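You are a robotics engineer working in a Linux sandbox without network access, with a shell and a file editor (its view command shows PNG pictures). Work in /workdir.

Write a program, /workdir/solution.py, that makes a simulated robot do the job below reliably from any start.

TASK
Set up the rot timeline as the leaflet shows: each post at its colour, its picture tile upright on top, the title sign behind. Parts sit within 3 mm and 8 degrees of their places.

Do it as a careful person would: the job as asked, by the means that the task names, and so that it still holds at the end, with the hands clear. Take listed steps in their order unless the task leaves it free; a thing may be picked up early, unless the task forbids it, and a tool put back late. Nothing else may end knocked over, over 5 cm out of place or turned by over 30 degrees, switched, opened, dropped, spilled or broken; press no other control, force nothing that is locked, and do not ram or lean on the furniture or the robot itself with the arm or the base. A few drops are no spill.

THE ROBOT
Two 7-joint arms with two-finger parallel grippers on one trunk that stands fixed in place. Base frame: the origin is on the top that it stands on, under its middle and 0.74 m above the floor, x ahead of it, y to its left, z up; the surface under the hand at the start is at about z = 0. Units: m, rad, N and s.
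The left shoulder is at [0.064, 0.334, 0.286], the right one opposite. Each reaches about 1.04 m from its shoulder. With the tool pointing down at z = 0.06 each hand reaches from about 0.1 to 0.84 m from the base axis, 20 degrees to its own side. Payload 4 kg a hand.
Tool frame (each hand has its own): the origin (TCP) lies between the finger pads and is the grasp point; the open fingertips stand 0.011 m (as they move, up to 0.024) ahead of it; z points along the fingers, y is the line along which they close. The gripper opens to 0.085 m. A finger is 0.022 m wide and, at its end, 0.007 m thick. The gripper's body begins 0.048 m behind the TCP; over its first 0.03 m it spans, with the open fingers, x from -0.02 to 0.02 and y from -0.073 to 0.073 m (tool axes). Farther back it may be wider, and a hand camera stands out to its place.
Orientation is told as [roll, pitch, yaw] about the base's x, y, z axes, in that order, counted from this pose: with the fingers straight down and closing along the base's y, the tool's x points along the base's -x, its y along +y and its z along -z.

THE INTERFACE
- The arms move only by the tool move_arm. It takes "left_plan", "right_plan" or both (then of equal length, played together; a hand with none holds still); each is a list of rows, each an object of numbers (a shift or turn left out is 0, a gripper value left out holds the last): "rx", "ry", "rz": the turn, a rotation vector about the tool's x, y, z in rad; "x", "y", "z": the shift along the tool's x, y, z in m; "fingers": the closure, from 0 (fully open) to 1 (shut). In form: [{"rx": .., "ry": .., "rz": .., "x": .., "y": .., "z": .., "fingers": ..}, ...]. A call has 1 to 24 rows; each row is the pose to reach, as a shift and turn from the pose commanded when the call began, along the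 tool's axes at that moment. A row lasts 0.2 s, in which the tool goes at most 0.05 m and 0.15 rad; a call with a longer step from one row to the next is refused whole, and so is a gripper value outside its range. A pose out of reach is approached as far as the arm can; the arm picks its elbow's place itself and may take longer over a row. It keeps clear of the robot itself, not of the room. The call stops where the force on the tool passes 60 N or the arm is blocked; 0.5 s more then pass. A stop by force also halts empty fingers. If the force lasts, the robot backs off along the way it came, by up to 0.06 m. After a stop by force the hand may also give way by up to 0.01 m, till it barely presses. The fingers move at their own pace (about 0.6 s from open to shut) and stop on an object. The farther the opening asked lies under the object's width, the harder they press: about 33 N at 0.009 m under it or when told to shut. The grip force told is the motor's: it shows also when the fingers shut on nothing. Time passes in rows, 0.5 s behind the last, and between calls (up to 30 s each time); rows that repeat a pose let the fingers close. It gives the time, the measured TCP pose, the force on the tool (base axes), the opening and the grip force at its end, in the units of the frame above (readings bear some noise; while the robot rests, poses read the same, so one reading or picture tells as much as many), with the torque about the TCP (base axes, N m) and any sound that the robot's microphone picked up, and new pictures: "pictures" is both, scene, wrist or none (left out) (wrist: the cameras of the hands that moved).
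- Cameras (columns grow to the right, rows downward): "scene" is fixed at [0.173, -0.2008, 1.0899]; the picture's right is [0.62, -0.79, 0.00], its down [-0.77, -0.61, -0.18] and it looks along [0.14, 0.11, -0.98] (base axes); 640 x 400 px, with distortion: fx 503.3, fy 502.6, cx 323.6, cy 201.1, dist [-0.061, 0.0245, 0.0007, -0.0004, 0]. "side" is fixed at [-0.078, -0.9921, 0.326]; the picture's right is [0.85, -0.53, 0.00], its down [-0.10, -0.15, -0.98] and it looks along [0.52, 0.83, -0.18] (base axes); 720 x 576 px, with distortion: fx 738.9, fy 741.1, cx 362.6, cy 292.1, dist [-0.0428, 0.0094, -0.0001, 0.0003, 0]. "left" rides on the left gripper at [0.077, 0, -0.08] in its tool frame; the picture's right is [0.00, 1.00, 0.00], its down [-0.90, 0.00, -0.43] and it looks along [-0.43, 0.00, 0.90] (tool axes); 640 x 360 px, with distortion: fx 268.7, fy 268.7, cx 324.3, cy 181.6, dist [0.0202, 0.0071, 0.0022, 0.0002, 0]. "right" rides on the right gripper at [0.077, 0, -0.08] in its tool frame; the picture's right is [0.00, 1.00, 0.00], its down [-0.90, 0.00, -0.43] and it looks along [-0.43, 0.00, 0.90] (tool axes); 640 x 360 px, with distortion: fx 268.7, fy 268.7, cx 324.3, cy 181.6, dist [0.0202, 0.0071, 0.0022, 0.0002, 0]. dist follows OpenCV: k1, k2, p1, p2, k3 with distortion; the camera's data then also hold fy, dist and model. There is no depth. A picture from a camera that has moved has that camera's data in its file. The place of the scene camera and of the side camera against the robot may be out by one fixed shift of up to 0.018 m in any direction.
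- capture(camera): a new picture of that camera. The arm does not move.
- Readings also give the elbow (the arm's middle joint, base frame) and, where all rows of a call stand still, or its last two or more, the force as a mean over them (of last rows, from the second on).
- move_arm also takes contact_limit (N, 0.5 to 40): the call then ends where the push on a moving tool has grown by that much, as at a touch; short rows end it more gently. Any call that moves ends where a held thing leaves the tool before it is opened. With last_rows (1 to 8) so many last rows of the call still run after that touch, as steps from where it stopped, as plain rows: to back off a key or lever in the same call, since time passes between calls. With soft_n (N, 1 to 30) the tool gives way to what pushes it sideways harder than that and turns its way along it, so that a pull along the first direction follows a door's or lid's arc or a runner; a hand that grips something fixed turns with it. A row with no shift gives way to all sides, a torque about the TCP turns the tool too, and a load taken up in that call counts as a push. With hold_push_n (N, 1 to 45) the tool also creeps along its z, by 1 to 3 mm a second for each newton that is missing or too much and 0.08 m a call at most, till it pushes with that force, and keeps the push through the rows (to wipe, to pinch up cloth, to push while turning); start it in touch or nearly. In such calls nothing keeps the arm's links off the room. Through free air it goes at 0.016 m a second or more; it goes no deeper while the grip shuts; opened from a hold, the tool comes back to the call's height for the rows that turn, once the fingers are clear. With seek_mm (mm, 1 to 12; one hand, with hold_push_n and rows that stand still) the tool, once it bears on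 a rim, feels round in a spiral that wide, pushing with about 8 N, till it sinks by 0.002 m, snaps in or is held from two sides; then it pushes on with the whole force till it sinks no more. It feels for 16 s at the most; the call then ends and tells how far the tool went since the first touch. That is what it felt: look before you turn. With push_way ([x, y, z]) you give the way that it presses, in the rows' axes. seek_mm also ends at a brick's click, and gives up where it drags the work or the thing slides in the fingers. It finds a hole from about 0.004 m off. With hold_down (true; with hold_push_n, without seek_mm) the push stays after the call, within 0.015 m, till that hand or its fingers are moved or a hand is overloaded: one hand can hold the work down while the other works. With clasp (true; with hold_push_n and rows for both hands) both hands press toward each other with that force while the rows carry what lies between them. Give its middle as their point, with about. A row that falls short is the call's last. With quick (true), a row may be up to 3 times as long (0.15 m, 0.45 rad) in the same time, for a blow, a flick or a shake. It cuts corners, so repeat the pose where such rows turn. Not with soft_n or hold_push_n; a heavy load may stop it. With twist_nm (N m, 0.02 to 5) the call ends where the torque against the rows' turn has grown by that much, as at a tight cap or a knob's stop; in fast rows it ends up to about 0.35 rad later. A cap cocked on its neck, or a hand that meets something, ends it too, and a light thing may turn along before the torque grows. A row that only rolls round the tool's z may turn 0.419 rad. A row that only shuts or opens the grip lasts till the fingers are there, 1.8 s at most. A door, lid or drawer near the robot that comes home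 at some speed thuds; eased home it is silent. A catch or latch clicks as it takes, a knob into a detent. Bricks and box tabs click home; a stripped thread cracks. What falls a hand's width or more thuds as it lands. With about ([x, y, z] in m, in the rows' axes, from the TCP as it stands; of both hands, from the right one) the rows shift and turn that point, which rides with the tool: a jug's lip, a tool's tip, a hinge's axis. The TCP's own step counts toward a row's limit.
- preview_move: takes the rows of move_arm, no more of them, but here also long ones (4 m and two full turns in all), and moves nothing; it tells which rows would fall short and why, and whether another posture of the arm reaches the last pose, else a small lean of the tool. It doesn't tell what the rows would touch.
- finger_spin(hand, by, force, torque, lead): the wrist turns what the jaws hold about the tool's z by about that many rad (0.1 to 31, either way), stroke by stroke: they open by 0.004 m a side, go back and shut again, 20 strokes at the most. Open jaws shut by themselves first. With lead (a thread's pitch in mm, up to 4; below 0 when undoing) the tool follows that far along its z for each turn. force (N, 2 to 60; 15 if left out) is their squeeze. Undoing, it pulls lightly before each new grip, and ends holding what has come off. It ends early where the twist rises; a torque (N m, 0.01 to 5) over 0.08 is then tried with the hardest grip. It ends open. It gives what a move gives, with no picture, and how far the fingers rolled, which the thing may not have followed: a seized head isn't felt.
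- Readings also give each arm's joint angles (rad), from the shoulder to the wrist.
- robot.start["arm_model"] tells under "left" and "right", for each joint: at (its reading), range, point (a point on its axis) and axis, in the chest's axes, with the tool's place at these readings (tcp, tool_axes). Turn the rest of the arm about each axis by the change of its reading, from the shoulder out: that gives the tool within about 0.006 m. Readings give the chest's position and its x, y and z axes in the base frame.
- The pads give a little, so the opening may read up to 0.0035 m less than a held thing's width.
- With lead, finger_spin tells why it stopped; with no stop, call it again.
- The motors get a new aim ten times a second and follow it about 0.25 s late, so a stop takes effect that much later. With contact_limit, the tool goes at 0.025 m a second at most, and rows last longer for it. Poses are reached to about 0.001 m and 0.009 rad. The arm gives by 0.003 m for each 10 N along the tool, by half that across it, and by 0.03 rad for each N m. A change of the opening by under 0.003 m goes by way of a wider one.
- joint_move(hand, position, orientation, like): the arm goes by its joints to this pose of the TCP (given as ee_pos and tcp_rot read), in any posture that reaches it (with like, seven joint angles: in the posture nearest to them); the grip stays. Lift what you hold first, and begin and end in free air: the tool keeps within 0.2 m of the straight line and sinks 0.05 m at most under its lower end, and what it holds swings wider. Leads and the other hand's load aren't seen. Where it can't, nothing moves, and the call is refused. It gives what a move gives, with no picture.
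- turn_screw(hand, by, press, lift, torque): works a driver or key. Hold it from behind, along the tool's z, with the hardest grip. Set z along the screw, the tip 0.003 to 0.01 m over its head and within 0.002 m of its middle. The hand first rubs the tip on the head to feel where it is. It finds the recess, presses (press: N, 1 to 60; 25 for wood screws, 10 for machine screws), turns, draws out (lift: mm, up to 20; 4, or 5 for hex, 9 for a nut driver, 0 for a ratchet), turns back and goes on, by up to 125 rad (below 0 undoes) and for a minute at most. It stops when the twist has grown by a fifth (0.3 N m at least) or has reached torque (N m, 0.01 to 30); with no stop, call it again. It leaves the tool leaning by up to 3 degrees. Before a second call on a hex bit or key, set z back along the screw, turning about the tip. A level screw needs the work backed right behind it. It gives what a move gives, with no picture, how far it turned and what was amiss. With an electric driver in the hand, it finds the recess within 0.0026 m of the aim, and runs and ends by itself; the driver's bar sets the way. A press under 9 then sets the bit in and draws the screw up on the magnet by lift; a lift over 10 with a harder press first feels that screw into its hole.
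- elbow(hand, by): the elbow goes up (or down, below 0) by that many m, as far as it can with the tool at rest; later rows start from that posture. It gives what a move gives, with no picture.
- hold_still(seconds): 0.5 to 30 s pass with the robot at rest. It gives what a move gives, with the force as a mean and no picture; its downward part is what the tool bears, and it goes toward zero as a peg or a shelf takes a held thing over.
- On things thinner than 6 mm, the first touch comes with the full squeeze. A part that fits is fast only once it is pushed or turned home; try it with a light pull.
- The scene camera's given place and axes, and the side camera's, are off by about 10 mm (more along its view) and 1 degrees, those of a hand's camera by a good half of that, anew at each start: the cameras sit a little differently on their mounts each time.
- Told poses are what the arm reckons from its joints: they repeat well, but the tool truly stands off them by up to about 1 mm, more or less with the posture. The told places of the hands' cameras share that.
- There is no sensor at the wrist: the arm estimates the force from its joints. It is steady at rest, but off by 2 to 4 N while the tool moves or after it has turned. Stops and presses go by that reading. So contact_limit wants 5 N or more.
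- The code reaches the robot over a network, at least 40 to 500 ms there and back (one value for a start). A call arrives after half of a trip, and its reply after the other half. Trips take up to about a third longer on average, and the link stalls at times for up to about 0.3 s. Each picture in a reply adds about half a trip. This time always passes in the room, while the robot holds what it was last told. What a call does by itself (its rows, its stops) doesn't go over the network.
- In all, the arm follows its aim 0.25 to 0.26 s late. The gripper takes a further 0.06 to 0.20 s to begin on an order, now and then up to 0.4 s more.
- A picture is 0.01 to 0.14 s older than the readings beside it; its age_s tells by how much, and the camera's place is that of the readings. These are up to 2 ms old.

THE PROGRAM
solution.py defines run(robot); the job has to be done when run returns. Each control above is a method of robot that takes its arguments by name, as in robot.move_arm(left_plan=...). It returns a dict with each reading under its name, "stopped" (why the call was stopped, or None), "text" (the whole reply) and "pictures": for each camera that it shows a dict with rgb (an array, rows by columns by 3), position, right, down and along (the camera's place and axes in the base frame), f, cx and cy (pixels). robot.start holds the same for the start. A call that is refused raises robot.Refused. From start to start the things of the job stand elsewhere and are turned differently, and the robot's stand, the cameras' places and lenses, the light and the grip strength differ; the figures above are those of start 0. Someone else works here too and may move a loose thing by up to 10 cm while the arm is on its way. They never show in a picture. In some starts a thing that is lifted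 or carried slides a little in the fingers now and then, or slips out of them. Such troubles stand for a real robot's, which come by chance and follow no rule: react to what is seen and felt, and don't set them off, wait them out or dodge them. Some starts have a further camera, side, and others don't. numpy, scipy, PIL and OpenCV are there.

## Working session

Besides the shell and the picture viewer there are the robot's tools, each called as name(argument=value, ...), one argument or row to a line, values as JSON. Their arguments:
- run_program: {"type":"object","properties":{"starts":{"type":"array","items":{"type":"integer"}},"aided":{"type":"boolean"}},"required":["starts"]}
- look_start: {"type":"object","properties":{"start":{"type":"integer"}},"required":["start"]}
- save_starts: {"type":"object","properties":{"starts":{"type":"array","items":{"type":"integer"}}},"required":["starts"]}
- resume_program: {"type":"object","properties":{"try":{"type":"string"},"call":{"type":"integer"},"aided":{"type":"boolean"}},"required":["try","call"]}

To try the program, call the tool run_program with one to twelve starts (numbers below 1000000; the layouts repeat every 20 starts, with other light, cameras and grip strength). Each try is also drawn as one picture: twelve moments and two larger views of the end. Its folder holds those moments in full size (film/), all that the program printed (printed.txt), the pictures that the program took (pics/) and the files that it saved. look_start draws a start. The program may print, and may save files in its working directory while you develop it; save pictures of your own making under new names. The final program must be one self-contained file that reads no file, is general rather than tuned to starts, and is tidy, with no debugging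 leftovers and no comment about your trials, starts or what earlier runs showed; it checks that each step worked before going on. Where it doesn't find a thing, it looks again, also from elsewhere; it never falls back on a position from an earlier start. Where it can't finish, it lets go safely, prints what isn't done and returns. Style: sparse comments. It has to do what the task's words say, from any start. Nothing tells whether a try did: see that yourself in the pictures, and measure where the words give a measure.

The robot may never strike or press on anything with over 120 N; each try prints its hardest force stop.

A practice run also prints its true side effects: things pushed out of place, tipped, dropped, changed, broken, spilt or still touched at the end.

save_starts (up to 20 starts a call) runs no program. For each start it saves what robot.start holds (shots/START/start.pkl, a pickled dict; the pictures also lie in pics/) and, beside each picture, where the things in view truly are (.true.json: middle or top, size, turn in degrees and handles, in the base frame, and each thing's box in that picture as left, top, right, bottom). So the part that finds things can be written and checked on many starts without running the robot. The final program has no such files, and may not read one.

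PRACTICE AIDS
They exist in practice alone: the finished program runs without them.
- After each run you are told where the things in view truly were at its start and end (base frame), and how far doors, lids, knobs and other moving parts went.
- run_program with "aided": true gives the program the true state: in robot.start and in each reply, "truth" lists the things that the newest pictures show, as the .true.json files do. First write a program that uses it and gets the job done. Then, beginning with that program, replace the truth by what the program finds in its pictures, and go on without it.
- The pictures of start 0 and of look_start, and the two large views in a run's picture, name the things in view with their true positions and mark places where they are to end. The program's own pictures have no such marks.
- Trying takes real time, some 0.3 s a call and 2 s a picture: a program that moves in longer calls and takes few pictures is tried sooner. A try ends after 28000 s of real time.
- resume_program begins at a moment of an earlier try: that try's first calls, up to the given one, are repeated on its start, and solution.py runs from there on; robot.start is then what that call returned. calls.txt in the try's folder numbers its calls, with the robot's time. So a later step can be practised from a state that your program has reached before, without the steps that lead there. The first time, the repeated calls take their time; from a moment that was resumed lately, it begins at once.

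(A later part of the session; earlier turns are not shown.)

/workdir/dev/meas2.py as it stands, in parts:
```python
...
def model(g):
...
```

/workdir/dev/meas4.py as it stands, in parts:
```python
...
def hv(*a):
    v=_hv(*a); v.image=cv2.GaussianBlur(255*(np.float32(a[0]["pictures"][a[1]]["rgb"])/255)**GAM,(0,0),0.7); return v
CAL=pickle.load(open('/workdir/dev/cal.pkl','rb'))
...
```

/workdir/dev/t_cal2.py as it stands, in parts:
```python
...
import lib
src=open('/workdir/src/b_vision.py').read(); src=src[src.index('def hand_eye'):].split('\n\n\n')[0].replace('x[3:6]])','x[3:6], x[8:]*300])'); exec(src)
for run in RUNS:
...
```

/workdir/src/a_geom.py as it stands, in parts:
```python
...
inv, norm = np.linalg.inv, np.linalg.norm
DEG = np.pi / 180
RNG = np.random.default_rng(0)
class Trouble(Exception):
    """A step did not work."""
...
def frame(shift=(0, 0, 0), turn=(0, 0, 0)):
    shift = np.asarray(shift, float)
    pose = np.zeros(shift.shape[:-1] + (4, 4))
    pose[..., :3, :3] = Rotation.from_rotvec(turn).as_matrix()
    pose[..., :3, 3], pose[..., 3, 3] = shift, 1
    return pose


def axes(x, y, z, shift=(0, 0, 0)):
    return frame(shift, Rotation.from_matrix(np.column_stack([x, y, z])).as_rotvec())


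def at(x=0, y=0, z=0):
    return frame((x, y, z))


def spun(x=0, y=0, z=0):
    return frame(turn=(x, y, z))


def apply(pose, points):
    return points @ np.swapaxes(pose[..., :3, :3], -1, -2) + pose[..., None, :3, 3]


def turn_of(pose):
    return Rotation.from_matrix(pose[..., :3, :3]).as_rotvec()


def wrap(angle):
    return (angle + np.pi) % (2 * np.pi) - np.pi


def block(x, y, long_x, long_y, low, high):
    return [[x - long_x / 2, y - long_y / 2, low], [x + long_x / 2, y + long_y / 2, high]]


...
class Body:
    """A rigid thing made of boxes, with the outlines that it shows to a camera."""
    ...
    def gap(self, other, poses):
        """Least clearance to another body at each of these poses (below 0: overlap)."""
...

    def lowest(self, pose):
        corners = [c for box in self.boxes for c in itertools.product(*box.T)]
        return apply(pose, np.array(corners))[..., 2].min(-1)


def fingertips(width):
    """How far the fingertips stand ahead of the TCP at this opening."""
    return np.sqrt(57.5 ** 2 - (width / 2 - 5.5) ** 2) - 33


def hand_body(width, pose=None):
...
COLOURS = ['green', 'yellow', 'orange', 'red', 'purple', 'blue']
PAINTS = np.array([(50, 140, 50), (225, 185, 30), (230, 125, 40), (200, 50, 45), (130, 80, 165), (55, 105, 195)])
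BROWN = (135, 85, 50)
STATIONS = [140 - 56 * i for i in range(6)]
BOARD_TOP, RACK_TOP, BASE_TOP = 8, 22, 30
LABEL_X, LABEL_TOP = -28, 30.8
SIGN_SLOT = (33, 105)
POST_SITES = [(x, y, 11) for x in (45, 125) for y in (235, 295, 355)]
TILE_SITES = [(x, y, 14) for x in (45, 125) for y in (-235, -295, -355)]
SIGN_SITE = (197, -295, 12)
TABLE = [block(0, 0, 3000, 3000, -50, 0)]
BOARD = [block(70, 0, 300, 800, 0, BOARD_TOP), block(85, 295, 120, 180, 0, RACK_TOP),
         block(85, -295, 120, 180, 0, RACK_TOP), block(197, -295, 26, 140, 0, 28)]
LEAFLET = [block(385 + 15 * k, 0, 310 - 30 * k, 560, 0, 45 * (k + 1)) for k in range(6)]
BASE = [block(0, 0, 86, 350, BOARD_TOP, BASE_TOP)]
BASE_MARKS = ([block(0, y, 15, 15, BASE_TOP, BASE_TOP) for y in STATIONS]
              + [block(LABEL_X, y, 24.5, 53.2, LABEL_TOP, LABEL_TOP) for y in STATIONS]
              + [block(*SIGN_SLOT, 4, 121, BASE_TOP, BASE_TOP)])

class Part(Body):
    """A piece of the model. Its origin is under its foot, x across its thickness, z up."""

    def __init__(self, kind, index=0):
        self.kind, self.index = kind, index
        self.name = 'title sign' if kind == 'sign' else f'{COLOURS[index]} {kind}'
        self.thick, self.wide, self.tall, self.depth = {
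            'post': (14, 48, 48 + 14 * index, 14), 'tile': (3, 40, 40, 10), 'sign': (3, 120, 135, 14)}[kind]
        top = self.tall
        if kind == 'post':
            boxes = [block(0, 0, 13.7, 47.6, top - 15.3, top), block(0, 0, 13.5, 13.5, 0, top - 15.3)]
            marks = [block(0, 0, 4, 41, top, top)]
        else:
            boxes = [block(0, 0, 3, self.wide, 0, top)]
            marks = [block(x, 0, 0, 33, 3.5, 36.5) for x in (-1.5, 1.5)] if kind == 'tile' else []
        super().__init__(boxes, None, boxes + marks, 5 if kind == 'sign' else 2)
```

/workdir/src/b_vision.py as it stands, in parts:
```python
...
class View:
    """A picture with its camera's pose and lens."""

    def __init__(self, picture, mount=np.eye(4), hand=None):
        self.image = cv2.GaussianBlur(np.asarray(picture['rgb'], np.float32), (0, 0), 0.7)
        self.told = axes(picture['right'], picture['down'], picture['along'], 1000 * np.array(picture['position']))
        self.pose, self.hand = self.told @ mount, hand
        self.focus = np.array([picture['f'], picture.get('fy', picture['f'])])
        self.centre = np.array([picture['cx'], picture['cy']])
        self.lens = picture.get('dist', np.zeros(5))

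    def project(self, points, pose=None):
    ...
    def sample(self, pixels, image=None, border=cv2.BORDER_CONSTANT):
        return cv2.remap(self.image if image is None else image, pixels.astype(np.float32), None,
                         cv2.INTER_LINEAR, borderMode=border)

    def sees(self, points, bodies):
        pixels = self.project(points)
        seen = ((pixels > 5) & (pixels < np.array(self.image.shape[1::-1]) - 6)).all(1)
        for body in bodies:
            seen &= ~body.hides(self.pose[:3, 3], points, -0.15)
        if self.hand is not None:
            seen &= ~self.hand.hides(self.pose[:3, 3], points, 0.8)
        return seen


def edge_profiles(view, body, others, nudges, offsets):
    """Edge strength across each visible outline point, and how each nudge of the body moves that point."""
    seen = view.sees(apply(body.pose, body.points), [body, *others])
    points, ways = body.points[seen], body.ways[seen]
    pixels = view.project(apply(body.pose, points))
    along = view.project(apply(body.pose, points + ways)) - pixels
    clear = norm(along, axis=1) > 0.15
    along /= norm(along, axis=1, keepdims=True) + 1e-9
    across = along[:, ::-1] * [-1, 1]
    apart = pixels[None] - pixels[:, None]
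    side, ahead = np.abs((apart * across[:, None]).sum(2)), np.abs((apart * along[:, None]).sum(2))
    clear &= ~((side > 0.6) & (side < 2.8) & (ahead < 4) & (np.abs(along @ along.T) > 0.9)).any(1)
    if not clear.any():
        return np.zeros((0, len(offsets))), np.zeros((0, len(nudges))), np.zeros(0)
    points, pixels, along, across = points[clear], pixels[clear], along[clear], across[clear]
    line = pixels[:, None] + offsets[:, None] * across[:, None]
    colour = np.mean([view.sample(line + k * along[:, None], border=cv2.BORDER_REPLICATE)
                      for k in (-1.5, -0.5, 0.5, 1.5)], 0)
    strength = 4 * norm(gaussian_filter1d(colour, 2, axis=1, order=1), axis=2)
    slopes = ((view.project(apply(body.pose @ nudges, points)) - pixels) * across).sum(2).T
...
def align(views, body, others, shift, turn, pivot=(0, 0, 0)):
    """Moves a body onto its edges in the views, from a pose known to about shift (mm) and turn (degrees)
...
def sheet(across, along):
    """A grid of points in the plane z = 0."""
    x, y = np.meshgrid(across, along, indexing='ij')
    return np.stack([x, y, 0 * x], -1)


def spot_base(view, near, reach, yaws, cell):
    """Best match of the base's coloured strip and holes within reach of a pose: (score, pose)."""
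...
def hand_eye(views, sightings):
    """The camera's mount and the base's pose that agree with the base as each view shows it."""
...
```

View /workdir/pics/a.png

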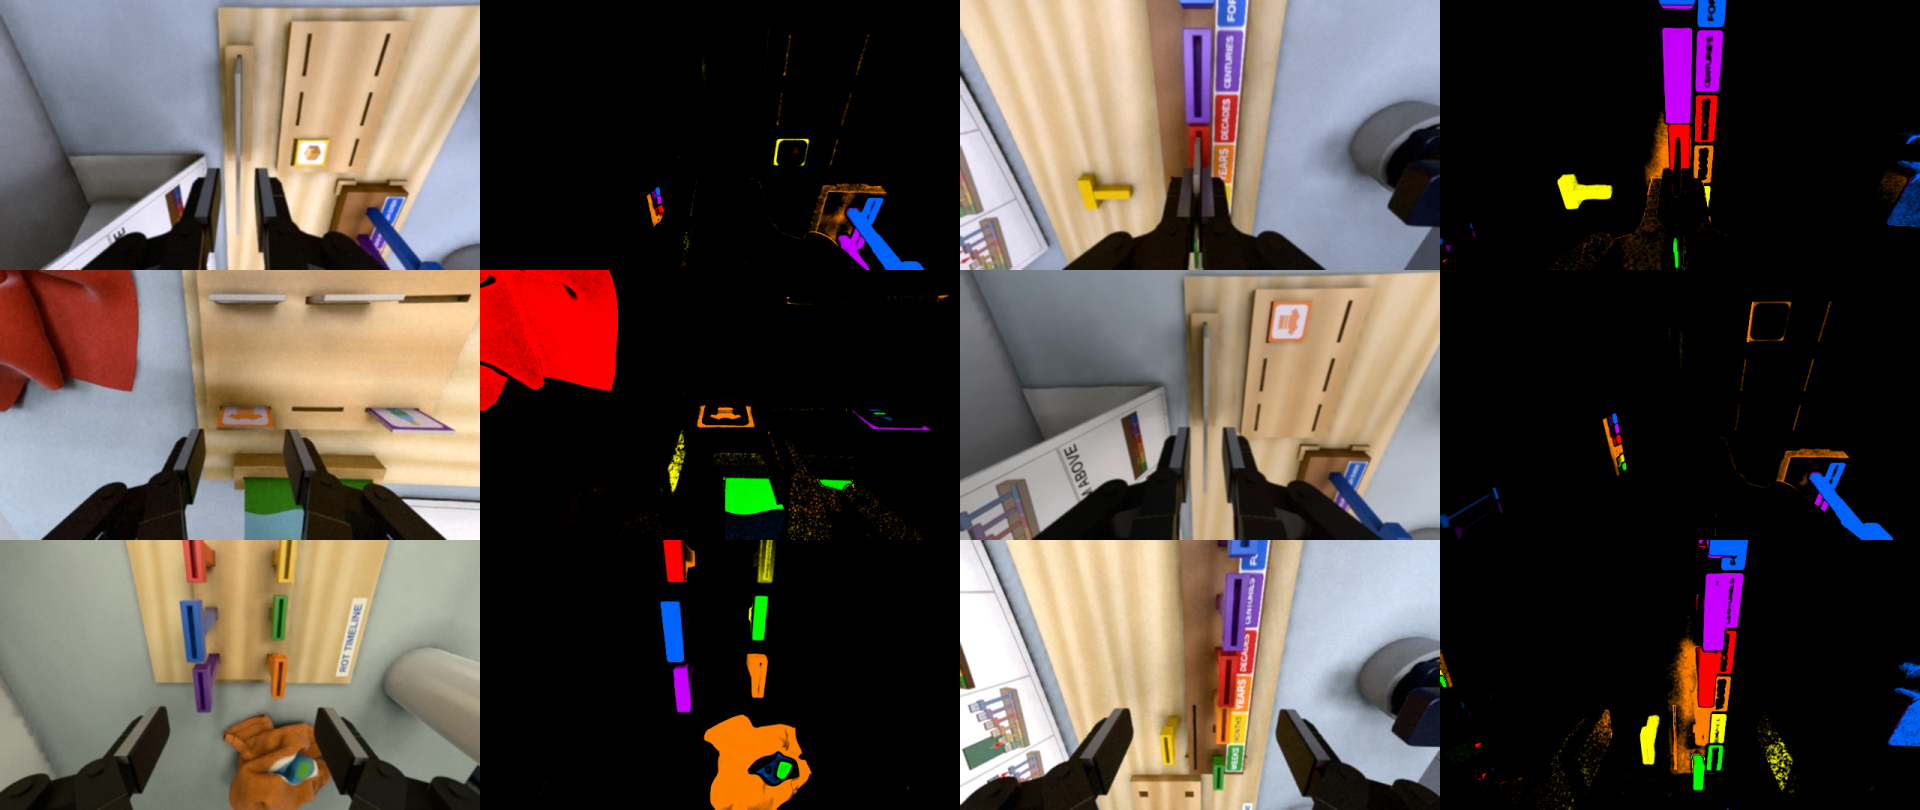

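```bash
cd /workdir; python3 - <<'E'
s=open('/workdir/src/a_geom.py').read()
s=s.replace("PAINTS = np.array([(50, 140, 50), (225, 185, 30), (230, 125, 40), (200, 50, 45), (130, 80, 165), (55, 105, 195)])",
"PAINTS = np.array([(53, 138, 42), (225, 186, 28), (231, 126, 36), (204, 54, 47), (121, 77, 170), (56, 104, 202)])\nHUE_SPREADS = (35, 13, 13, 16, 35, 28)")
a=s.index("    def lowest"); b=s.index("def fingertips")
s=s[:a]+'''    def corners(self):
        return np.array([list(itertools.product(*box.T)) for box in self.boxes])

    def height(self, xy):
        """The body's top over these points (0 beside it); meant for bodies that stand upright."""
        local = ((xy - self.pose[:2, 3]) @ self.pose[:2, :2])[..., None, :]
        over = ((local > self.boxes[:, 0, :2]) & (local < self.boxes[:, 1, :2])).all(-1)
        return (over * (self.boxes[:, 1, 2] + self.pose[2, 3])).max(-1)


'''+s[b:]
a=s.index("class Part")
s=s[:a]+'''def square(x, half, count):
    """Points round a square on a tile's face."""
    run = np.linspace(-1, 1, count) * (half - 4)
    return [(x, a, 20 + b) for t in run for s in (-half, half) for a, b in ((t, s), (s, t))]


class Part(Body):
    """A piece of the model. Its origin is under its foot, x runs through its thickness and z up.
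    Its probes are points that do (votes above 0) or do not (below 0) show its colour."""

    def __init__(self, kind, index=0):
        self.kind, self.index, self.picture, self.lost = kind, index, None, False
        self.name = 'title sign' if kind == 'sign' else f'{COLOURS[index]} {kind}'
        self.thick, self.wide, self.tall, self.depth = {
            'post': (14, 48, 48 + 14 * index, 14), 'tile': (3, 40, 40, 10), 'sign': (3, 120, 135, 14)}[kind]
        top, marks = self.tall, []
        boxes = [block(0, 0, 3, self.wide, 0, top)]
        if kind == 'post':
            boxes = [block(0, 0, 13.7, 47.6, top - 15.3, top), block(0, 0, 13.5, 13.5, 0, top - 15.3)]
            marks = [block(0, 0, 4, 41, top, top)]
            stem = np.linspace(2, top - 22, 4)
            inner = ([(x, y, z) for x in (-5, 5) for y in (-22, 0, 22) for z in (top - 13, top - 2)]
                     + [(x, y, z) for x in (-5, 5) for y in (-5, 5) for z in stem])
            outer = ([(0, y, z) for y in (-31, 31) for z in (top - 13, top - 2)] + [(0, 0, -7), (0, 0, top + 7)]
                     + [(x, y, top - 8) for x in (-15, 15) for y in (-18, 18)]
                     + [(x, y, z) for x, y in ((15, 0), (-15, 0), (0, 15), (0, -15)) for z in stem[:3]])
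        elif kind == 'tile':
            marks = [block(x, 0, 0, 33, 3.5, 36.5) for x in (-1.5, 1.5)]
            inner, outer = square(0, 18.2, 4), square(0, 14, 4) + square(0, 23, 4)
        else:
            inner = [(0, y, z) for y in (-54, -20, 20, 54) for z in (20, 32)]
            outer = [(0, y, z) for y in (-54, -20, 20, 54) for z in (65, 100)]
        super().__init__(boxes, None, boxes + marks, 5 if kind == 'sign' else 2)
        self.probes = np.array(inner + outer, float)
        self.votes = np.r_[np.ones(len(inner)) / len(inner), -np.ones(len(outer)) / len(outer)]
        if kind == 'post':
            self.votes[len(inner):] /= 2

    def point(self, height):
        return (self.pose @ at(z=height))[:3, 3]
'''
open('/workdir/src/a_geom.py','w').write(s)
s=open('/workdir/src/b_vision.py').read()
s=s.replace("def __init__(self, picture, mount=np.eye(4), hand=None):","def __init__(self, picture, mount=np.eye(4), hand=None, gains=1):")
s=s.replace("np.asarray(picture['rgb'], np.float32), (0, 0), 0.7)","np.float32(picture['rgb'] * gains), (0, 0), 0.7)")
s=s.replace('''        return seen


def edge_profiles''','''        return seen

    def cover(self, corners):
        """The pixels that these boxes (given by their corners) take up."""
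        mask = np.zeros(self.image.shape[:2], np.uint8)
        for box in corners:
            if apply(inv(self.pose), box)[:, 2].min() > 5:
                cv2.fillConvexPoly(mask, cv2.convexHull(np.int32(np.rint(self.project(box)))), 1)
        return cv2.dilate(mask, np.ones((5, 5), np.uint8)) > 0

    def tint(self, part):
        """How much each pixel has of the part's colour, from 0 to 1."""
        def chroma(rgb):
            r, g, b = np.moveaxis(rgb, -1, 0)
            return (r - (g + b) / 2 + 0.866j * (g - b)) / (r + g + b + 80)

        ratio = chroma(self.image) / chroma(PAINTS[part.index])
        tint = np.minimum(np.abs(ratio), 1) * np.exp(-(np.angle(ratio, True) / HUE_SPREADS[part.index]) ** 2)
        return np.float32(tint if part.kind == 'tile' else np.clip((tint - 0.3) / 0.45, 0, 1))


def edge_profiles''')
s+='''

def balance(view, base):
    """Channel gains that give the labels on the base their own colours."""
    spots = sheet([-9, 9], np.arange(-20, 21, 4))
    seen = [view.sample(view.project(apply(base @ at(LABEL_X, y, LABEL_TOP), spots))) for y in STATIONS]
    return PAINTS.sum(0) / np.median(seen, (1, 2)).sum(0)


class Evidence:
    """Rates poses of a part by where its colour shows in some views."""

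    def __init__(self, part, views, lookalikes=()):
        self.part, self.views, self.maps = part, views, []
        for view in views:
            tint = view.tint(part)
            for body in lookalikes:
                tint[view.cover(apply(body.pose, body.corners()))] *= 0.3
            free = ~view.cover(apply(view.hand.pose, view.hand.corners()))
            self.maps.append(np.dstack([tint, np.float32(free)]))

    def rate(self, poses, blur=0.3):
        maps = [cv2.GaussianBlur(m, (0, 0), blur) for m in self.maps]
        scores = []
        for chunk in np.array_split(poses, len(poses) // 4000 + 1):
            points = apply(chunk, self.part.probes)
            seen = np.array([view.sample(view.project(points), m) for view, m in zip(self.views, maps)])
            counts = seen[..., 1].mean(2) > 0.8
            total = (seen[..., 0] @ self.part.votes * counts).sum(0)
            scores.append(total / np.maximum(counts.sum(0), 0.6 * len(maps)))
        return np.concatenate(scores)

    def climb(self, poses, shift, turn, rounds):
        """The best pose near these ones, and its score; shift and turn are the first round's scatter."""
        middle = at(z=self.part.tall / 2)
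        for k in range(rounds):
            scale = 0.7 ** k
            noise = scale * RNG.normal(size=(2, 3000, 3))
            tries = poses[RNG.integers(len(poses), size=3000)] @ middle @ frame(shift * noise[0], turn * DEG * noise[1])
            poses = np.concatenate([poses, tries @ inv(middle)])
            scores = self.rate(poses, 0.3 + 0.4 * shift * scale)
            poses = poses[np.argsort(-scores)[:max(5, int(60 * scale ** 2))]]
        return poses[0], scores.max()


def resting_poses(part, centre, reach, supports, count):
    """Random ways for a part to lie, stand or lean on the supports round a point."""
    kind = RNG.random(count)[:, None]
    flat, upright = np.array([0, np.pi / 2, 0]), np.zeros(3)
    turns = np.where(kind < 0.65, flat, upright) + (kind > 0.4) * (kind < 0.65) * RNG.normal(0, 0.3, (count, 3))
    turns = np.where(kind > 0.75, Rotation.random(count, RNG).as_rotvec(), turns)
    places = np.c_[centre[:2] + RNG.uniform(-reach, reach, (count, 2)), np.zeros(count)]
    poses = frame(places, RNG.uniform(-np.pi, np.pi, (count, 1)) * [0, 0, 1]) @ frame(0 * turns, turns)
    poses = poses @ at(z=-part.tall / 2)
    span = np.arange(-reach - 100, reach + 100, 2.0)
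    ground = np.max([body.height(centre[:2] + sheet(span, span)[..., :2]) for body in supports], 0)
    points = apply(poses, part.corners().reshape(-1, 3))
    i, j = np.moveaxis(np.rint((points[..., :2] - centre[:2] - span[0]) / 2).astype(int), -1, 0)
    poses[:, 2, 3] += (ground[i, j] - points[..., 2]).max(1)
    return poses


def tile_picture(view, pose, others):
    """The colours on the face of a tile that is turned to the camera; NaN where it is hidden."""
    if apply(inv(pose), view.pose[None, :3, 3])[0, 0] > 0:
        pose = pose @ spun(z=np.pi)
    run = np.arange(-14.0, 14.1)
    points = apply(pose @ at(-1.5, 0, 20) @ spun(y=-np.pi / 2), sheet(run, run))
    colours = np.log(view.sample(view.project(points)) + 10)
    colours[~view.sees(points.reshape(-1, 3), others).reshape(points.shape[:2])] = np.nan
    return colours


def likeness(a, b):
    both = ~np.isnan(a + b).any(2)
    if both.sum() < 200:
        return 0
    a, b = a[both] - a[both].mean(0), b[both] - b[both].mean(0)
    return (a * b).sum() / (norm(a) * norm(b) + 1e-9)
'''
open('/workdir/src/b_vision.py','w').write(s)
E
cat > src/c_arm.py <<'E'


# ---------------------------------------------------------------- arms

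DOWN = spun(y=np.pi)
CEILING = 245


def pointing(yaw, x, y, z):
    return at(x, y, z) @ spun(z=yaw * DEG) @ DOWN


def raised(pose, z):
    return at(z=z - pose[2, 3]) @ pose


class Arm:
    def __init__(self, robot, side):
        self.robot, self.side, self.sign = robot, side, 1 if side == 'left' else -1
        self.shoulder = np.array([60, 330 * self.sign, 286])
        self.rest = pointing(90, 290, 570 * self.sign, 220)
        self.mount, self.gains = np.eye(4), 1
        self.held = self.grip = self.span = None
        self.read(robot.start)

    def read(self, reply):
        turn = Rotation.from_euler('xyz', reply[self.side + '_tcp_rot']).as_rotvec()
        self.pose = frame(1000 * np.array(reply[self.side + '_ee_pos']), turn) @ DOWN
        self.width = 1000 * reply[self.side + '_opening']
        self.joints = reply[self.side + '_joint angles']
        if self.held:
            part = self.held
            part.pose = self.pose @ self.grip
            if self.width < 0.6 * self.span or 'left the tool' in (reply['stopped'] or ''):
                self.held, part.lost = None, True
                raise Trouble(f'the {part.name} slipped out')
        return reply

    def body(self):
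        return hand_body(self.width, self.pose)

    def look(self):
        picture = self.robot.capture(camera=self.side)['pictures'][self.side]
        return View(picture, self.mount, self.body(), self.gains)

    def wrist(self, pose):
        return (pose @ at(z=-309.5))[:3, 3] - self.shoulder

    def attitude(self, pose):
        """The tool's lean from straight down, its yaw, and how far that turns the last joint from its middle."""
        axis = np.cross([0, 0, -1], pose[:3, 2])
        lean = axis / (norm(axis) + 1e-9) * np.arctan2(norm(axis), -pose[2, 2])
        middle = np.pi + np.arctan2(*self.wrist(pose)[1::-1])
        twist = wrap(turn_of(frame(turn=-lean) @ pose @ DOWN)[2] - middle)
        return lean, middle + twist, twist

    def reaches(self, pose):
        wrist = self.wrist(pose)
        return 246 < norm(wrist) < 700 and wrist[0] > 70 and abs(self.attitude(pose)[2]) < 152 * DEG

    def path(self, start, goal, step):
        (lean, yaw, _), (last_lean, last_yaw, _) = self.attitude(start), self.attitude(goal)
        swing = wrap(last_yaw - yaw) if abs(wrap(last_yaw - yaw)) < 0.3 else last_yaw - yaw
        way = goal[:3, 3] - start[:3, 3]
        count = int(max(norm(way) / step, (norm(last_lean - lean) + abs(swing)) / 0.13)) + 1
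        t = np.arange(1, count + 1)[:, None] / count
        return (frame(start[:3, 3] + t * way, lean + t * (last_lean - lean))
                @ frame(0 * t * way, (yaw + t * swing) * [0, 0, 1]) @ DOWN)

    def play(self, rows, **options):
        return self.read(self.robot.move_arm(**{self.side + '_plan': rows}, **options))['stopped']

    def go(self, goal, step=35, touch=None, turning=True):
        """Moves straight to a pose. With touch (N) it ends at a contact, and tells whether there was one."""
        options = {'contact_limit': touch} if touch else {}
        for _ in range(6):
            steps = inv(self.pose) @ self.path(self.pose, goal, step)
            rows = np.c_[steps[:, :3, 3] / 1000, turn_of(steps) * turning][:24].tolist()
            stopped = self.play([dict(zip(('x', 'y', 'z', 'rx', 'ry', 'rz'), row)) for row in rows], **options)
            if stopped and touch:
                return True
            if stopped:
                raise Trouble(f'the {self.side} arm was stopped: {stopped}')
            if len(steps) <= 24:
                return False

    def shift(self, way, step=20, touch=None):
        return self.go(at(*way) @ self.pose, step, touch, turning=False)

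    def open(self, width):
        self.play([{'fingers': 1 - min(width, 85) / 85}])

    def unfold(self):
        """Brings the arm into its elbow-up posture, out on its own side."""
        x, y, z = self.pose[:3, 3]
        self.shift((min(330 - x, 0), 0, np.clip(z, 220, 280) - z), 35)
        place = np.array([310, 330 * self.sign, 220])
        self.shift(place - self.pose[:3, 3], 35)
        self.read(self.robot.elbow(hand=self.side, by=0.3))
        self.read(self.robot.joint_move(hand=self.side, position=(place / 1000).tolist(), orientation=[0, 0, np.pi / 2],
                                        like=[0, 0, 0, 2.2, 0, 0.94, self.sign * np.pi / 2]))
        self.go(self.rest)
E
cat > src/d_job.py <<'E'


# ---------------------------------------------------------------- the job

LANE = 110
NUDGES = [(0, 0), (0, 0.8), (0, -0.8), (0.8, 0), (-0.8, 0), (0.8, 0.8), (-0.8, -0.8), (-0.8, 0.8), (0.8, -0.8),
          (0, 1.6), (0, -1.6), (1.6, 0), (-1.6, 0)]
SHOWS = {'post': 0.45, 'tile': 0.15, 'sign': 0.4}


def top_grips(part):
    """Tool poses, in the part's frame, that hold its two faces from above."""
    height = part.tall + {'post': 2, 'tile': 1, 'sign': -6}[part.kind]
    return [pointing(yaw, 0, 0, height) for yaw in (90, 270)]


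def other_grips(part):
    """(use, tool pose in the part's frame, width held) for a part that does not stand upright."""
    x, y, z = np.eye(3)

    def grip(point, way, closing, span, deep):
        for side in (closing, -closing):
            yield axes(np.cross(side, way), side, way, np.array(point) + way * (deep - fingertips(span))), span

    grips = []
    for s in (1, -1):
        if part.kind == 'tile':
            grips += [('pass', *g) for g in grip((0, 0, 20), s * x, y, 40, 1.2)]
            grips += [('lay', *g) for g in grip((0, 0, 20), s * x, z, 40, 1.2)]
            grips += [('lay', *g) for way in (y, z) for g in grip((0, 0, 20), s * way, x, 3, -4)]
        if part.kind == 'post':
            for height in np.arange(part.tall - 38, 9, -14):
                grips += [('pass', *g) for g in grip((0, 0, height), s * x, y, 14, 5)]
                grips += [('lay', *g) for g in grip((0, 0, height), s * y, x, 14, 5)]
            grips += [('lay', *g) for g in grip((0, 0, part.tall - 8), s * x, y, 48, 5)]
            grips += [('lay', *g) for g in grip((0, 14 * s, part.tall - 8), -s * y, x, 14, 8)]
            grips += [('lay', *g) for g in grip((0, 0, 0), z, (x if s > 0 else y), 14, 20)]
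    return grips


class Job:
    def __init__(self, robot):
        self.robot = robot
        self.left, self.right = self.arms = Arm(robot, 'left'), Arm(robot, 'right')
        self.posts = [Part('post', i) for i in range(6)]
        self.tiles = [Part('tile', i) for i in range(6)]
        self.sign = Part('sign')
        self.parts = self.posts + self.tiles + [self.sign]
        self.base = Body(BASE, None, BASE_MARKS)
        self.board = Body(TABLE + BOARD)
        self.leaflet = Body(LEAFLET)
        self.done = set()

    # -------- what is where

    def around(self, *left_out):
        parts = [p for p in self.parts if p.pose is not None and not p.lost and p not in left_out]
        return [b for b in (self.board, self.base, self.leaflet) if b not in left_out] + parts

    def seat(self, part):
        if part.kind == 'post':
            return self.base.pose @ at(0, STATIONS[part.index], BASE_TOP - part.depth)
        if part.kind == 'sign':
            return self.base.pose @ at(*SIGN_SLOT, BASE_TOP - part.depth)
        post = self.posts[part.index]
        return self.facing(post.pose) @ at(z=post.tall - part.depth)

    def facing(self, pose):
        """Of a part's two like ways round, the one that agrees with the base."""
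        return pose if pose[:3, 0] @ self.base.pose[:3, 0] > 0 else pose @ spun(z=np.pi)

    def evidence(self, part, views):
        label = Body([BASE_MARKS[6 + part.index]], self.base.pose)
        twins = [p for p in self.around(part)[3:] if p.index == part.index or (p is self.sign and part.index == 5)]
        return Evidence(part, views, [label] + twins)

    # -------- moving clear of things

    def other(self, arm):
        return self.right if arm is self.left else self.left

    def clearance(self, arm, poses, width, bodies):
        hand = hand_body(width)
        gaps = [hand.gap(body, poses).min() for body in bodies]
        if arm.held:
            gaps += [arm.held.gap(body, poses @ arm.grip).min() for body in bodies]
        return min(gaps)

    def travel(self, arm, goal, via=()):
        """Goes to a pose by way of some points, each leg at the lowest height that clears everything."""
        bodies = self.around(arm.held) + [self.other(arm).body()]
        for stop in [at(*(point - goal[:2, 3]), -goal[2, 3]) @ goal for point in via] + [goal]:
            for z in np.arange(min(max(arm.pose[2, 3], stop[2, 3]), CEILING), CEILING + 1, 6):
                start, end = raised(arm.pose, z), raised(stop, z)
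                if self.clearance(arm, np.r_[[start], arm.path(start, end, 8)], arm.width, bodies) > 6:
                    break
            else:
                raise Trouble(f'no clear way for the {arm.side} hand')
            for pose in (start, end):
                self.move(arm, pose)
        self.move(arm, goal)

    def move(self, arm, goal):
        for _ in range(3):
            off = inv(arm.pose) @ goal
            if norm(off[:3, 3]) < 2.5 and norm(turn_of(off)) < 0.04:
                return
            arm.go(goal)
        raise Trouble(f'the {arm.side} arm falls short')

    def park(self, arm):
        if norm((arm.pose - arm.rest)[:3, 3]) > 20:
            self.travel(arm, arm.rest)
        if abs(arm.joints[0]) > 2.1 or abs(arm.joints[2]) > 1.3:
            arm.unfold()

    def nearest(self, point):
        return self.left if point[1] > 0 else self.right

    def use(self, arm):
        self.park(self.other(arm))
        return arm

    def watch(self, arm, point, yaw, distance, aside=(0, 0, 0)):
        """A picture of a point from above, as near as the things round it allow."""
        self.use(arm)
        turned = spun(z=yaw * DEG + turn_of(self.board.pose)[2]) @ DOWN
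        for far in np.arange(distance, distance + 200, 10):
            goal = at(*(np.array(point) + aside)) @ turned @ at(0.22 * far - 77, 0, 80 - far)
            goal = raised(goal, min(goal[2, 3], CEILING))
            while norm(arm.wrist(goal)) < 250 or arm.wrist(goal)[0] < 110:
                goal = at(x=5) @ goal
            if self.clearance(arm, goal, arm.width, self.around()) > 12:
                break
        self.travel(arm, goal)
        return arm.look()

    # -------- getting to know the table

    def find_base(self):
        scene = View(self.robot.capture(camera='scene')['pictures']['scene'])
        score, pose = spot_base(scene, at(350), 400, range(-90, 91, 3), 4)
        for arm, y in ((self.left, 200), (self.left, 0), (self.right, -200)):
            if score > 0.7:
                break
            arm.go(pointing(90, 300, y, CEILING))
            score, pose = spot_base(arm.look(), at(300, y), 300, range(-90, 91, 3), 4)
            arm.go(arm.rest)
        if score <= 0.7:
            raise Trouble('the base is not to be seen')
        self.base.pose = self.board.pose = self.leaflet.pose = pose

    def calibrate(self, arm):
        """Finds how the hand's camera sits, and the base's exact pose, from three sides."""
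        for lift in (0, 20):
            views, sightings = [], []
            for yaw, x, y in [(90, 20, 110), (90, 20, -60)][::arm.sign] + [(180, 0, 0)]:
                self.use(arm).go(self.board.pose @ pointing(yaw, x, y, 170 + lift))
                view = arm.look()
                base = Body(BASE, spot_base(view, self.base.pose, 50, range(-5, 6), 2)[1], BASE_MARKS)
                align([view], base, [], (3, 3, 7), 1, (0, 0, BASE_TOP))
                if align([view], base, [], 2, 0.5, (0, 0, BASE_TOP)) > 0.6:
                    views.append(view)
                    sightings.append(base.pose)
            if len(views) == 3:
                mount, pose, miss = hand_eye(views, sightings)
                if miss < 1:
                    arm.mount, arm.gains = mount, 1
                    views[2].pose = views[2].told @ mount
                    arm.gains = balance(views[2], pose)
                    self.base.pose = self.board.pose = self.leaflet.pose = pose
                    return
        raise Trouble(f'the {arm.side} camera does not make out the base')

    def survey(self, arm, parts, sites, stops):
        """Tells which part stands at which site of a rack."""
        views = []
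        for stop in stops:
            self.travel(self.use(arm), self.board.pose @ pointing(90, *stop))
            views.append(arm.look())
        sites = np.array([self.board.pose @ at(*site) for site in sites])
        jitter = frame(RNG.normal(size=(100, 3)) * [1.5, 1.5, 0.5])
        scores = np.array([Evidence(part, views).rate(np.concatenate(sites[:, None] @ jitter)) for part in parts])
        scores = scores.reshape(len(parts), len(sites), -1).max(2)
        for i, j in zip(*linear_sum_assignment(-scores)):
            parts[i].pose = sites[j]
        return scores

    def begin(self):
        for arm in (self.right, self.left):
            arm.unfold()
            arm.open(18)
        self.find_base()
        self.calibrate(self.right)
        self.sign.pose = self.board.pose @ at(*SIGN_SITE)
        self.survey(self.right, self.tiles, TILE_SITES, [(135, -300, 160), (25, -300, 160)])
        self.calibrate(self.left)
        self.survey(self.left, self.posts, POST_SITES, [(85, 265, 200)])

    # -------- looking at a part

    def sight(self, arm, part):
        """Measures an upright part where it is thought to be; False if it is not there."""
        part.pose = self.facing(part.pose)
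        aside = {'post': 0, 'tile': 65, 'sign': -50}[part.kind]
        if part.kind == 'tile' and (inv(self.board.pose) @ part.pose)[0, 3] > 85:
            aside = -aside
        view = self.watch(arm, part.point(part.tall), 90, 125, aside * self.board.pose[:3, 0])
        others = self.around(part)
        share = align([view], part, others, (1.5, 1.5, 0.7), (1, 2.5, 1), (0, 0, 5))
        if share < 0.5 or Evidence(part, [view]).rate(part.pose[None])[0] < SHOWS[part.kind]:
            return False
        if part.kind == 'tile' and part.picture is None:
            part.picture = tile_picture(view, part.pose, others)
        return True

    def find(self, part):
        """Searches for a part, first round the place where it was last known."""
        part.lost = True
        last = part.point(part.tall / 2)
        spots = apply(self.board.pose, sheet([40, 160], np.arange(-420, 421, 140)).reshape(-1, 3))
        for spot in [last, *spots[np.argsort(norm(spots - last, axis=1))]]:
            spot, arm = np.r_[spot[:2], 20], self.nearest(spot)
            arm.open(10)
            evidence = self.evidence(part, [self.watch(arm, spot, yaw, 270) for yaw in (90, 180, 260)])
            poses = np.concatenate([resting_poses(part, spot, 140, self.around()[:2], 80000),
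                                    resting_poses(part, spot, 100, self.around(self.leaflet), 20000)])
            poses = poses[np.argsort(-evidence.rate(poses, 2))[:400]]
            for _ in range(3):
                near = norm((poses - poses[0]) @ [0, 0, part.tall / 2, 1], axis=1) < 35
                pose, score = evidence.climb(poses[near][:60], 4, 10, 6)
                if score > 0.6 * SHOWS[part.kind] and self.examine(part, pose):
                    return
                poses = poses[~near]
                if not len(poses):
                    break
        raise Trouble(f'the {part.name} is not to be found')

    def examine(self, part, pose):
        """Measures a part in any attitude from three sides; False if it is not there."""
        part.pose = pose
        middle = part.point(part.tall / 2)
        arm, others = self.nearest(middle), self.around(part)
        views = [self.watch(arm, middle, yaw, 170, aside) for yaw, aside in
                 ((260, (-20, 0, 0)), (180, (20, 0, 0)), (90, (-20, 0, 0)))]
        evidence = self.evidence(part, views)
        part.pose, score = evidence.climb(pose[None], 5, 20, 9)
        pivot = (0, 0, part.tall / 2)
        align(views, part, others, 2, 4, pivot)
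        if align(views, part, others, 1, 2, pivot) < 0.5 or score < SHOWS[part.kind]:
            return False
        if part.kind == 'tile' and part.picture is not None:
            turns = [part.pose @ at(z=20) @ spun(x=k * np.pi / 2) @ at(z=-20) for k in range(4)]
            facing = [v for v in views if abs(apply(inv(part.pose), v.pose[None, :3, 3])[0, 0]) > 35]
            part.pose = max(turns, key=lambda t: sum(likeness(part.picture, tile_picture(v, t, others)) for v in facing))
        part.lost = False
        return True

    # -------- handling

    def choose_grip(self, part):
        """The best arm and grip for a part as it is now: (arm, use, tool pose, grip, width held, opening)."""
        grips = [('place', grip, part.thick) for grip in top_grips(part)] + other_grips(part)
        others, choices = self.around(part), []
        for (use, grip, span), arm in itertools.product(grips, self.arms):
            for swing, lean in [(0, 0), (0, 1.2), (0, 2.4)] + [(a, 0) for a in (20, -20, 40, -40) if use == 'lay']:
                tips = at(z=fingertips(span) - 3)
                turned = grip @ tips @ spun(y=swing * DEG) @ inv(tips) @ at(z=-abs(swing) / 8)
                tool = at(*part.point(0)) @ spun(y=lean * DEG) @ at(*-part.point(0)) @ part.pose @ turned
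                slant, _, twist = arm.attitude(tool)
                if norm(slant) > 55 * DEG or not arm.reaches(tool):
                    continue
                for spare in (16, 8):
                    way_in = tool @ frame(np.arange(0, -41, -10)[:, None] * [0, 0, 1])
                    ground = self.clearance(arm, way_in, span + spare, others[:3])
                    room = self.clearance(arm, way_in, span + spare, others[3:])
                    cost = ({'place': 0, 'pass': 60, 'lay': 150}[use] + norm(slant) / DEG + abs(swing) + 2 * lean
                            + 30 * (arm is not self.nearest(tool[:3, 3])) + 5 * abs(twist + 1) + (16 - spare)
                            + 4 * max(0, 4 - room) + 20 * max(0, -ground))
                    if room > 0.5 and ground > -2:
                        choices.append((cost, arm, use, tool, inv(turned), span, span + spare))
        if not choices:
            raise Trouble(f'no grip on the {part.name} is free')
        return min(choices, key=lambda choice: choice[0])[1:]

    def seize(self, arm, part, tool, grip, span):
        """Closes the fingers on a part and checks that they hold it."""
        arm.open(0)
        if abs(arm.width - span) > 1 + span / 10:
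            arm.open(span + 16)
            raise Trouble(f'the grip on the {part.name} is not right')
        off = inv(arm.pose) @ tool
        arm.held, arm.span = part, span
        arm.grip = frame(off[:3, 3] * [1, 0, 1], turn_of(off) * [0, 1, 0]) @ grip

    def let_go(self, arm, spare=12, back=40):
        arm.held = None
        arm.open(arm.span + spare)
        arm.shift(-back * arm.pose[:3, 2])

    def pick(self, part):
        """Lifts a part; returns the arm that holds it and what that grip is good for."""
        if part.lost or part.pose[2, 2] < 0.98 or not self.sight(self.nearest(part.point(0)), part):
            self.find(part)
        arm, use, tool, grip, span, opening = self.choose_grip(part)
        self.use(arm).open(opening)
        self.travel(arm, tool @ at(z=-40))
        flat = span == 40
        arm.go(tool @ at(z=-8 * flat - 3), 3, touch=10)
        if flat:
            arm.shift(14 * tool[:3, 2], 1, touch=5)
            tool = tool @ at(z=(inv(tool) @ arm.pose)[2, 3] + 0.5)
        else:
            arm.go(tool, 3, touch=10)
        if norm((arm.pose - tool)[:3, 3]) > 4:
            raise Trouble(f'the hand met something on its way to the {part.name}')
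        self.seize(arm, part, tool, grip, span)
        arm.shift((0, 0, 24), 8)
        return arm, use

    def hand_over(self, giver):
        """Passes a part that was lifted lying down to the other hand, which takes it by its top."""
        part, taker = giver.held, self.other(giver)
        across = np.array([0, -giver.sign, 0])
        way, up = (across - [0, 0, 1]) / 2 ** 0.5, (across + [0, 0, 1]) / 2 ** 0.5
        own = inv(giver.grip)[:3, 2] * [1, 1, 0]
        own /= norm(own)
        pose = (self.board.pose @ axes(way, up, np.cross(way, up), (LANE + 20, 0, 120))
                @ inv(axes(own, (0, 0, 1), np.cross(own, (0, 0, 1)), (0, 0, part.tall))))
        self.travel(giver, pose @ inv(giver.grip))
        grip = min(top_grips(part), key=lambda g: abs(taker.attitude(part.pose @ g)[2]))
        tool = part.pose @ grip
        taker.open(part.thick + 16)
        self.travel(taker, tool @ at(z=-60))
        giver.open(0)
        taker.go(tool @ at(z=-4), 3, touch=8)
        taker.go(tool, 3, touch=8)
        self.seize(taker, part, tool, inv(grip), part.thick)
        self.let_go(giver, 14, 60)
        self.park(giver)
        return taker

    def lay_down(self, arm):
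        """Puts a part on the open board, as flat as the grip allows, for a better grip."""
        part = arm.held
        tool_way, face = inv(arm.grip)[:3, 2], np.array([1.0, 0, 0])
        face *= 1 if face @ tool_way > 0 else -1
        apart = np.arccos(np.clip(face @ tool_way, -1, 1))
        axis = np.cross(tool_way, face)
        down = Rotation.from_rotvec(axis / (norm(axis) + 1e-9) * min(apart, 40 * DEG)).apply(tool_way)
        tilted = frame(turn=Rotation.align_vectors([[0, 0, -1]], [down])[0].as_rotvec()) @ at(z=-part.tall / 2)
        choices = []
        for yaw, y in itertools.product(range(0, 360, 30), (0, 80, -80)):
            pose = self.board.pose @ at(LANE + 15, y) @ spun(z=yaw * DEG) @ tilted
            pose = at(z=BOARD_TOP + 12 - apply(pose, part.corners())[..., 2].min()) @ pose
            tool = pose @ inv(arm.grip)
            if arm.reaches(tool) and self.clearance(arm, tool, arm.width, self.around(part)) > 4:
                choices.append((abs(y) / 100 + abs(pose[0, 2]) + abs(arm.attitude(tool)[2]) / 10, tool))
        if not choices:
            raise Trouble(f'no room to lay the {part.name} down')
        self.travel(arm, min(choices, key=lambda choice: choice[0])[1])
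        arm.shift((0, 0, -18), 1.5, touch=5)
        self.let_go(arm, 30)
        part.lost = True

    def aim(self, arm, part):
        """Carries a part to its seat, and measures both there."""
        hover = self.seat(part) @ at(0, 25 * (part.kind == 'tile'), part.depth + 26)
        if abs(arm.attitude(hover @ inv(arm.grip))[2] + 1) > abs(arm.attitude(hover @ spun(z=np.pi) @ inv(arm.grip))[2] + 1):
            arm.grip = arm.grip @ spun(z=np.pi)
        here, there = apply(inv(self.board.pose), np.array([arm.pose[:3, 3], hover[:3, 3]]))
        lane = 85 if abs(here[1]) > 200 and part is not self.sign else LANE
        via = apply(self.board.pose, np.array([(lane, here[1], 0), (LANE, there[1], 0)]))[:, :2]
        self.travel(arm, hover @ inv(arm.grip), via if abs(here[1] - there[1]) > 60 else ())
        view = arm.look()
        align([view], part, [], (0.5, 0.4, 4), (0.25, 0.3, 0.2), (0, 0, part.tall - 10))
        arm.grip = inv(arm.pose) @ part.pose
        if part.kind == 'tile':
            holder = self.posts[part.index]
            share = align([view], holder, self.around(holder), (1.5, 1.5, 0.6), (0.3, 0.3, 2), (0, 0, holder.tall))
        else:
            share = align([view], self.base, self.around(self.base), (1.5, 1.5, 0.6), (0.1, 0.1, 0.3),
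                          (0, there[1], BASE_TOP))
        if share < 0.5:
            raise Trouble(f'the seat of the {part.name} is not where it was')

    def insert(self, arm, part):
        self.aim(arm, part)
        rim = self.seat(part) @ at(z=part.depth)
        rim = frame(rim[:3, 3], turn_of(rim) * [0, 0, 1])
        self.travel(arm, rim @ at(z=14) @ inv(arm.grip))
        for x, y in NUDGES:
            for height in (7, 3):
                arm.go(rim @ at(x, y, height) @ inv(arm.grip))
            arm.go(rim @ at(x, y, -part.depth - 4) @ inv(arm.grip), 1.5, touch=6, turning=False)
            sunk = rim[2, 3] - part.pose[2, 3]
            if sunk > 3.5:
                if sunk < part.depth - 1.5:
                    arm.shift((0, 0, sunk - part.depth - 3), 1.5, touch=10)
                return self.let_go(arm)
            arm.shift((0, 0, 10 + sunk))
        raise Trouble(f'the {part.name} does not go in')

    def sits(self, arm, part):
        if not self.sight(arm, part):
            return False
        off = inv(self.seat(part) @ at(z=part.tall / 2)) @ part.pose @ at(z=part.tall / 2)
        return norm(off[:3, 3]) < 2.6 and norm(turn_of(off)) < 7 * DEG

    def set_up(self, part):
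        for _ in range(8):
            try:
                arm, use = self.pick(part)
                if use == 'lay':
                    self.lay_down(arm)
                    continue
                if use == 'pass':
                    arm = self.hand_over(arm)
                self.insert(arm, part)
                if self.sits(arm, part):
                    return True
                print(f'the {part.name} does not sit right; setting it again')
            except Trouble as trouble:
                print(trouble)
                self.withdraw()
        return False

    def withdraw(self):
        for arm in self.arms:
            if arm.held:
                arm.shift((0, 0, 20))
                self.lay_down(arm)
            elif norm((arm.pose - arm.rest)[:3, 3]) > 20:
                arm.shift(-30 * arm.pose[:3, 2])


def run(robot):
    job = Job(robot)
    job.begin()
    for part in job.parts:
        if not job.set_up(part):
            print(f'not done: {part.name}')
            break
    for arm in job.arms:
        job.park(arm)
E
cat > dev/harness.py <<'E'


# ================================================================ DEV HARNESS (not part of the solution)
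import pickle, time, traceback, sys
np.set_printoptions(precision=2, suppress=True, linewidth=200)
_TIL=['apple core','carton','shirt','tin can','bottle','cracked cup']
class _Rec:
    def __init__(s,robot):
        s.r=robot; s.Refused=robot.Refused; s.start=robot.start; s.f=open('log.pkl','wb'); s.n=0; s.truth={}; s.t=0; s.keep('start',{},robot.start)
    def keep(s,name,kw,r):
        d=dict(r); d['pictures']={k:{**p,'rgb':cv2.imencode('.webp',np.ascontiguousarray(p['rgb']),[cv2.IMWRITE_WEBP_QUALITY,101])[1]} for k,p in (r.get('pictures') or {}).items()}
        pickle.dump((name,kw,d),s.f); s.f.flush(); s.note(r)
    def note(s,r):
        s.t=r.get('time_s',s.t)
        if r.get('pictures'): s.truth={t['name']:t for t in r.get('truth') or []}
    def __getattr__(s,name):
        def call(**kw):
            r=getattr(s.r,name)(**kw); s.n+=1; s.keep(name,kw,r); return r
        return call
_R=None
def _p(*a): print(f'[{_R.n} {_R.t:.0f}]',*a)
def _true(part):
    t=_R.truth.get(_TIL[part.index]+' tile' if part.kind=='tile' else part.name)
    return t and f"true d={np.array(t['centre'])*1000-part.point(part.tall/2)} yaw {t.get('yaw')} tilt {t.get('tilt')}"
def _wrap(owner,name,after=None,before=None):
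    f=getattr(owner,name) if owner else globals()[name]
    def g(*a,**k):
        b=before and before(*a,**k); r=f(*a,**k)
        if after: after(r,b,*a,**k)
        return r
    setattr(owner,name,g) if owner else globals().__setitem__(name,g)
def _al(r,b,views,body,others,shift,turn,pivot=(0,0,0)):
    D=inv(b@at(*pivot))@body.pose@at(*pivot)
    _p('   align',getattr(body,'name','base'),f'q {r:.2f}',D[:3,3],turn_of(D)/DEG,_true(body) if isinstance(body,Part) else '')
_wrap(None,'align',_al,lambda v,b,*a,**k:b.pose.copy())
def _go(r,b,arm,goal,step=35,touch=None,turning=True):
    e=arm.pose[:3,3]-goal[:3,3]; a=turn_of(arm.pose@inv(goal))*1000
    _p('      go',arm.side[0],goal[:3,3].round(1),'err',e.round(1),a.round(0),'touch' if r else '','q',np.array(arm.joints).round(1),'w',round(arm.width,1))
_wrap(Arm,'go',_go)
_wrap(Arm,'open',lambda r,b,arm,w:_p('      open',arm.side[0],w,'->',round(arm.width,1)))
_wrap(None,'hand_eye',lambda r,b,*a:_p('mount',r[0][:3,3],turn_of(r[0])/DEG,'base',r[1][:2,3],round(turn_of(r[1])[2]/DEG,2),'rms',round(r[2],2)))
_wrap(None,'spot_base',lambda r,b,*a:_p('   spot',round(r[0],2),r[1][:2,3]))
_wrap(Job,'survey',lambda r,b,*a:_p('survey\n',r))
_wrap(Evidence,'climb',lambda r,b,e,*a:_p('   climb',round(r[1],2),(r[0]@at(z=e.part.tall/2))[:3,3],'up',r[0][:3,2],'n',r[0][:3,0]))
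_wrap(Evidence,'rate',lambda r,b,e,poses,*a:len(poses)==1 and _p('   rate',r))
_wrap(None,'likeness',lambda r,b,*a:_p('   likeness',round(float(r),2)))
_wrap(Job,'choose_grip',lambda r,b,*a:_p('grip',r[0].side,r[1],r[2][:3,3],r[2][:3,2],r[4:]))
for _n in 'set_up pick find examine hand_over lay_down insert sits withdraw'.split():
    _wrap(Job,_n,(lambda n:lambda r,b,*a:n in('sits','examine','set_up') and _p(n,'->',r))(_n),(lambda n:lambda j,*a:_p('==',n,*[getattr(x,'name',getattr(x,'side','')) for x in a]))(_n))
_run=run
def run(robot):
    global _R
    _R=robot if hasattr(robot,'replay') else _Rec(robot); t=time.process_time()
    try: globals().get('experiment',_run)(_R)
    except Exception: traceback.print_exc(file=sys.stdout)
    print('cpu',round(time.process_time()-t),'calls',_R.n,'time',_R.t)
    print('.\n'*60)
E
cat > dev/build.sh <<'E'
#!/bin/bash
# build.sh            -> clean solution ; build.sh dev [exp.py] -> with harness
cd /workdir; cat src/*.py > solution.py
if [ "$1" = dev ]; then cat dev/harness.py $2 >> solution.py; fi
python3 -c "import ast;ast.parse(open('/workdir/solution.py').read())"; wc -l solution.py
E
chmod +x dev/build.sh; dev/build.sh dev; df -h /workdir | tail -1; python3 -c "import scipy,cv2,numpy;print(scipy.__version__,cv2.__version__,numpy.__version__)"
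```

```text
1033 solution.py
/dev/vda        252G  2.0G   80G   3% /
1.16.1 4.12.0 2.3.5
```

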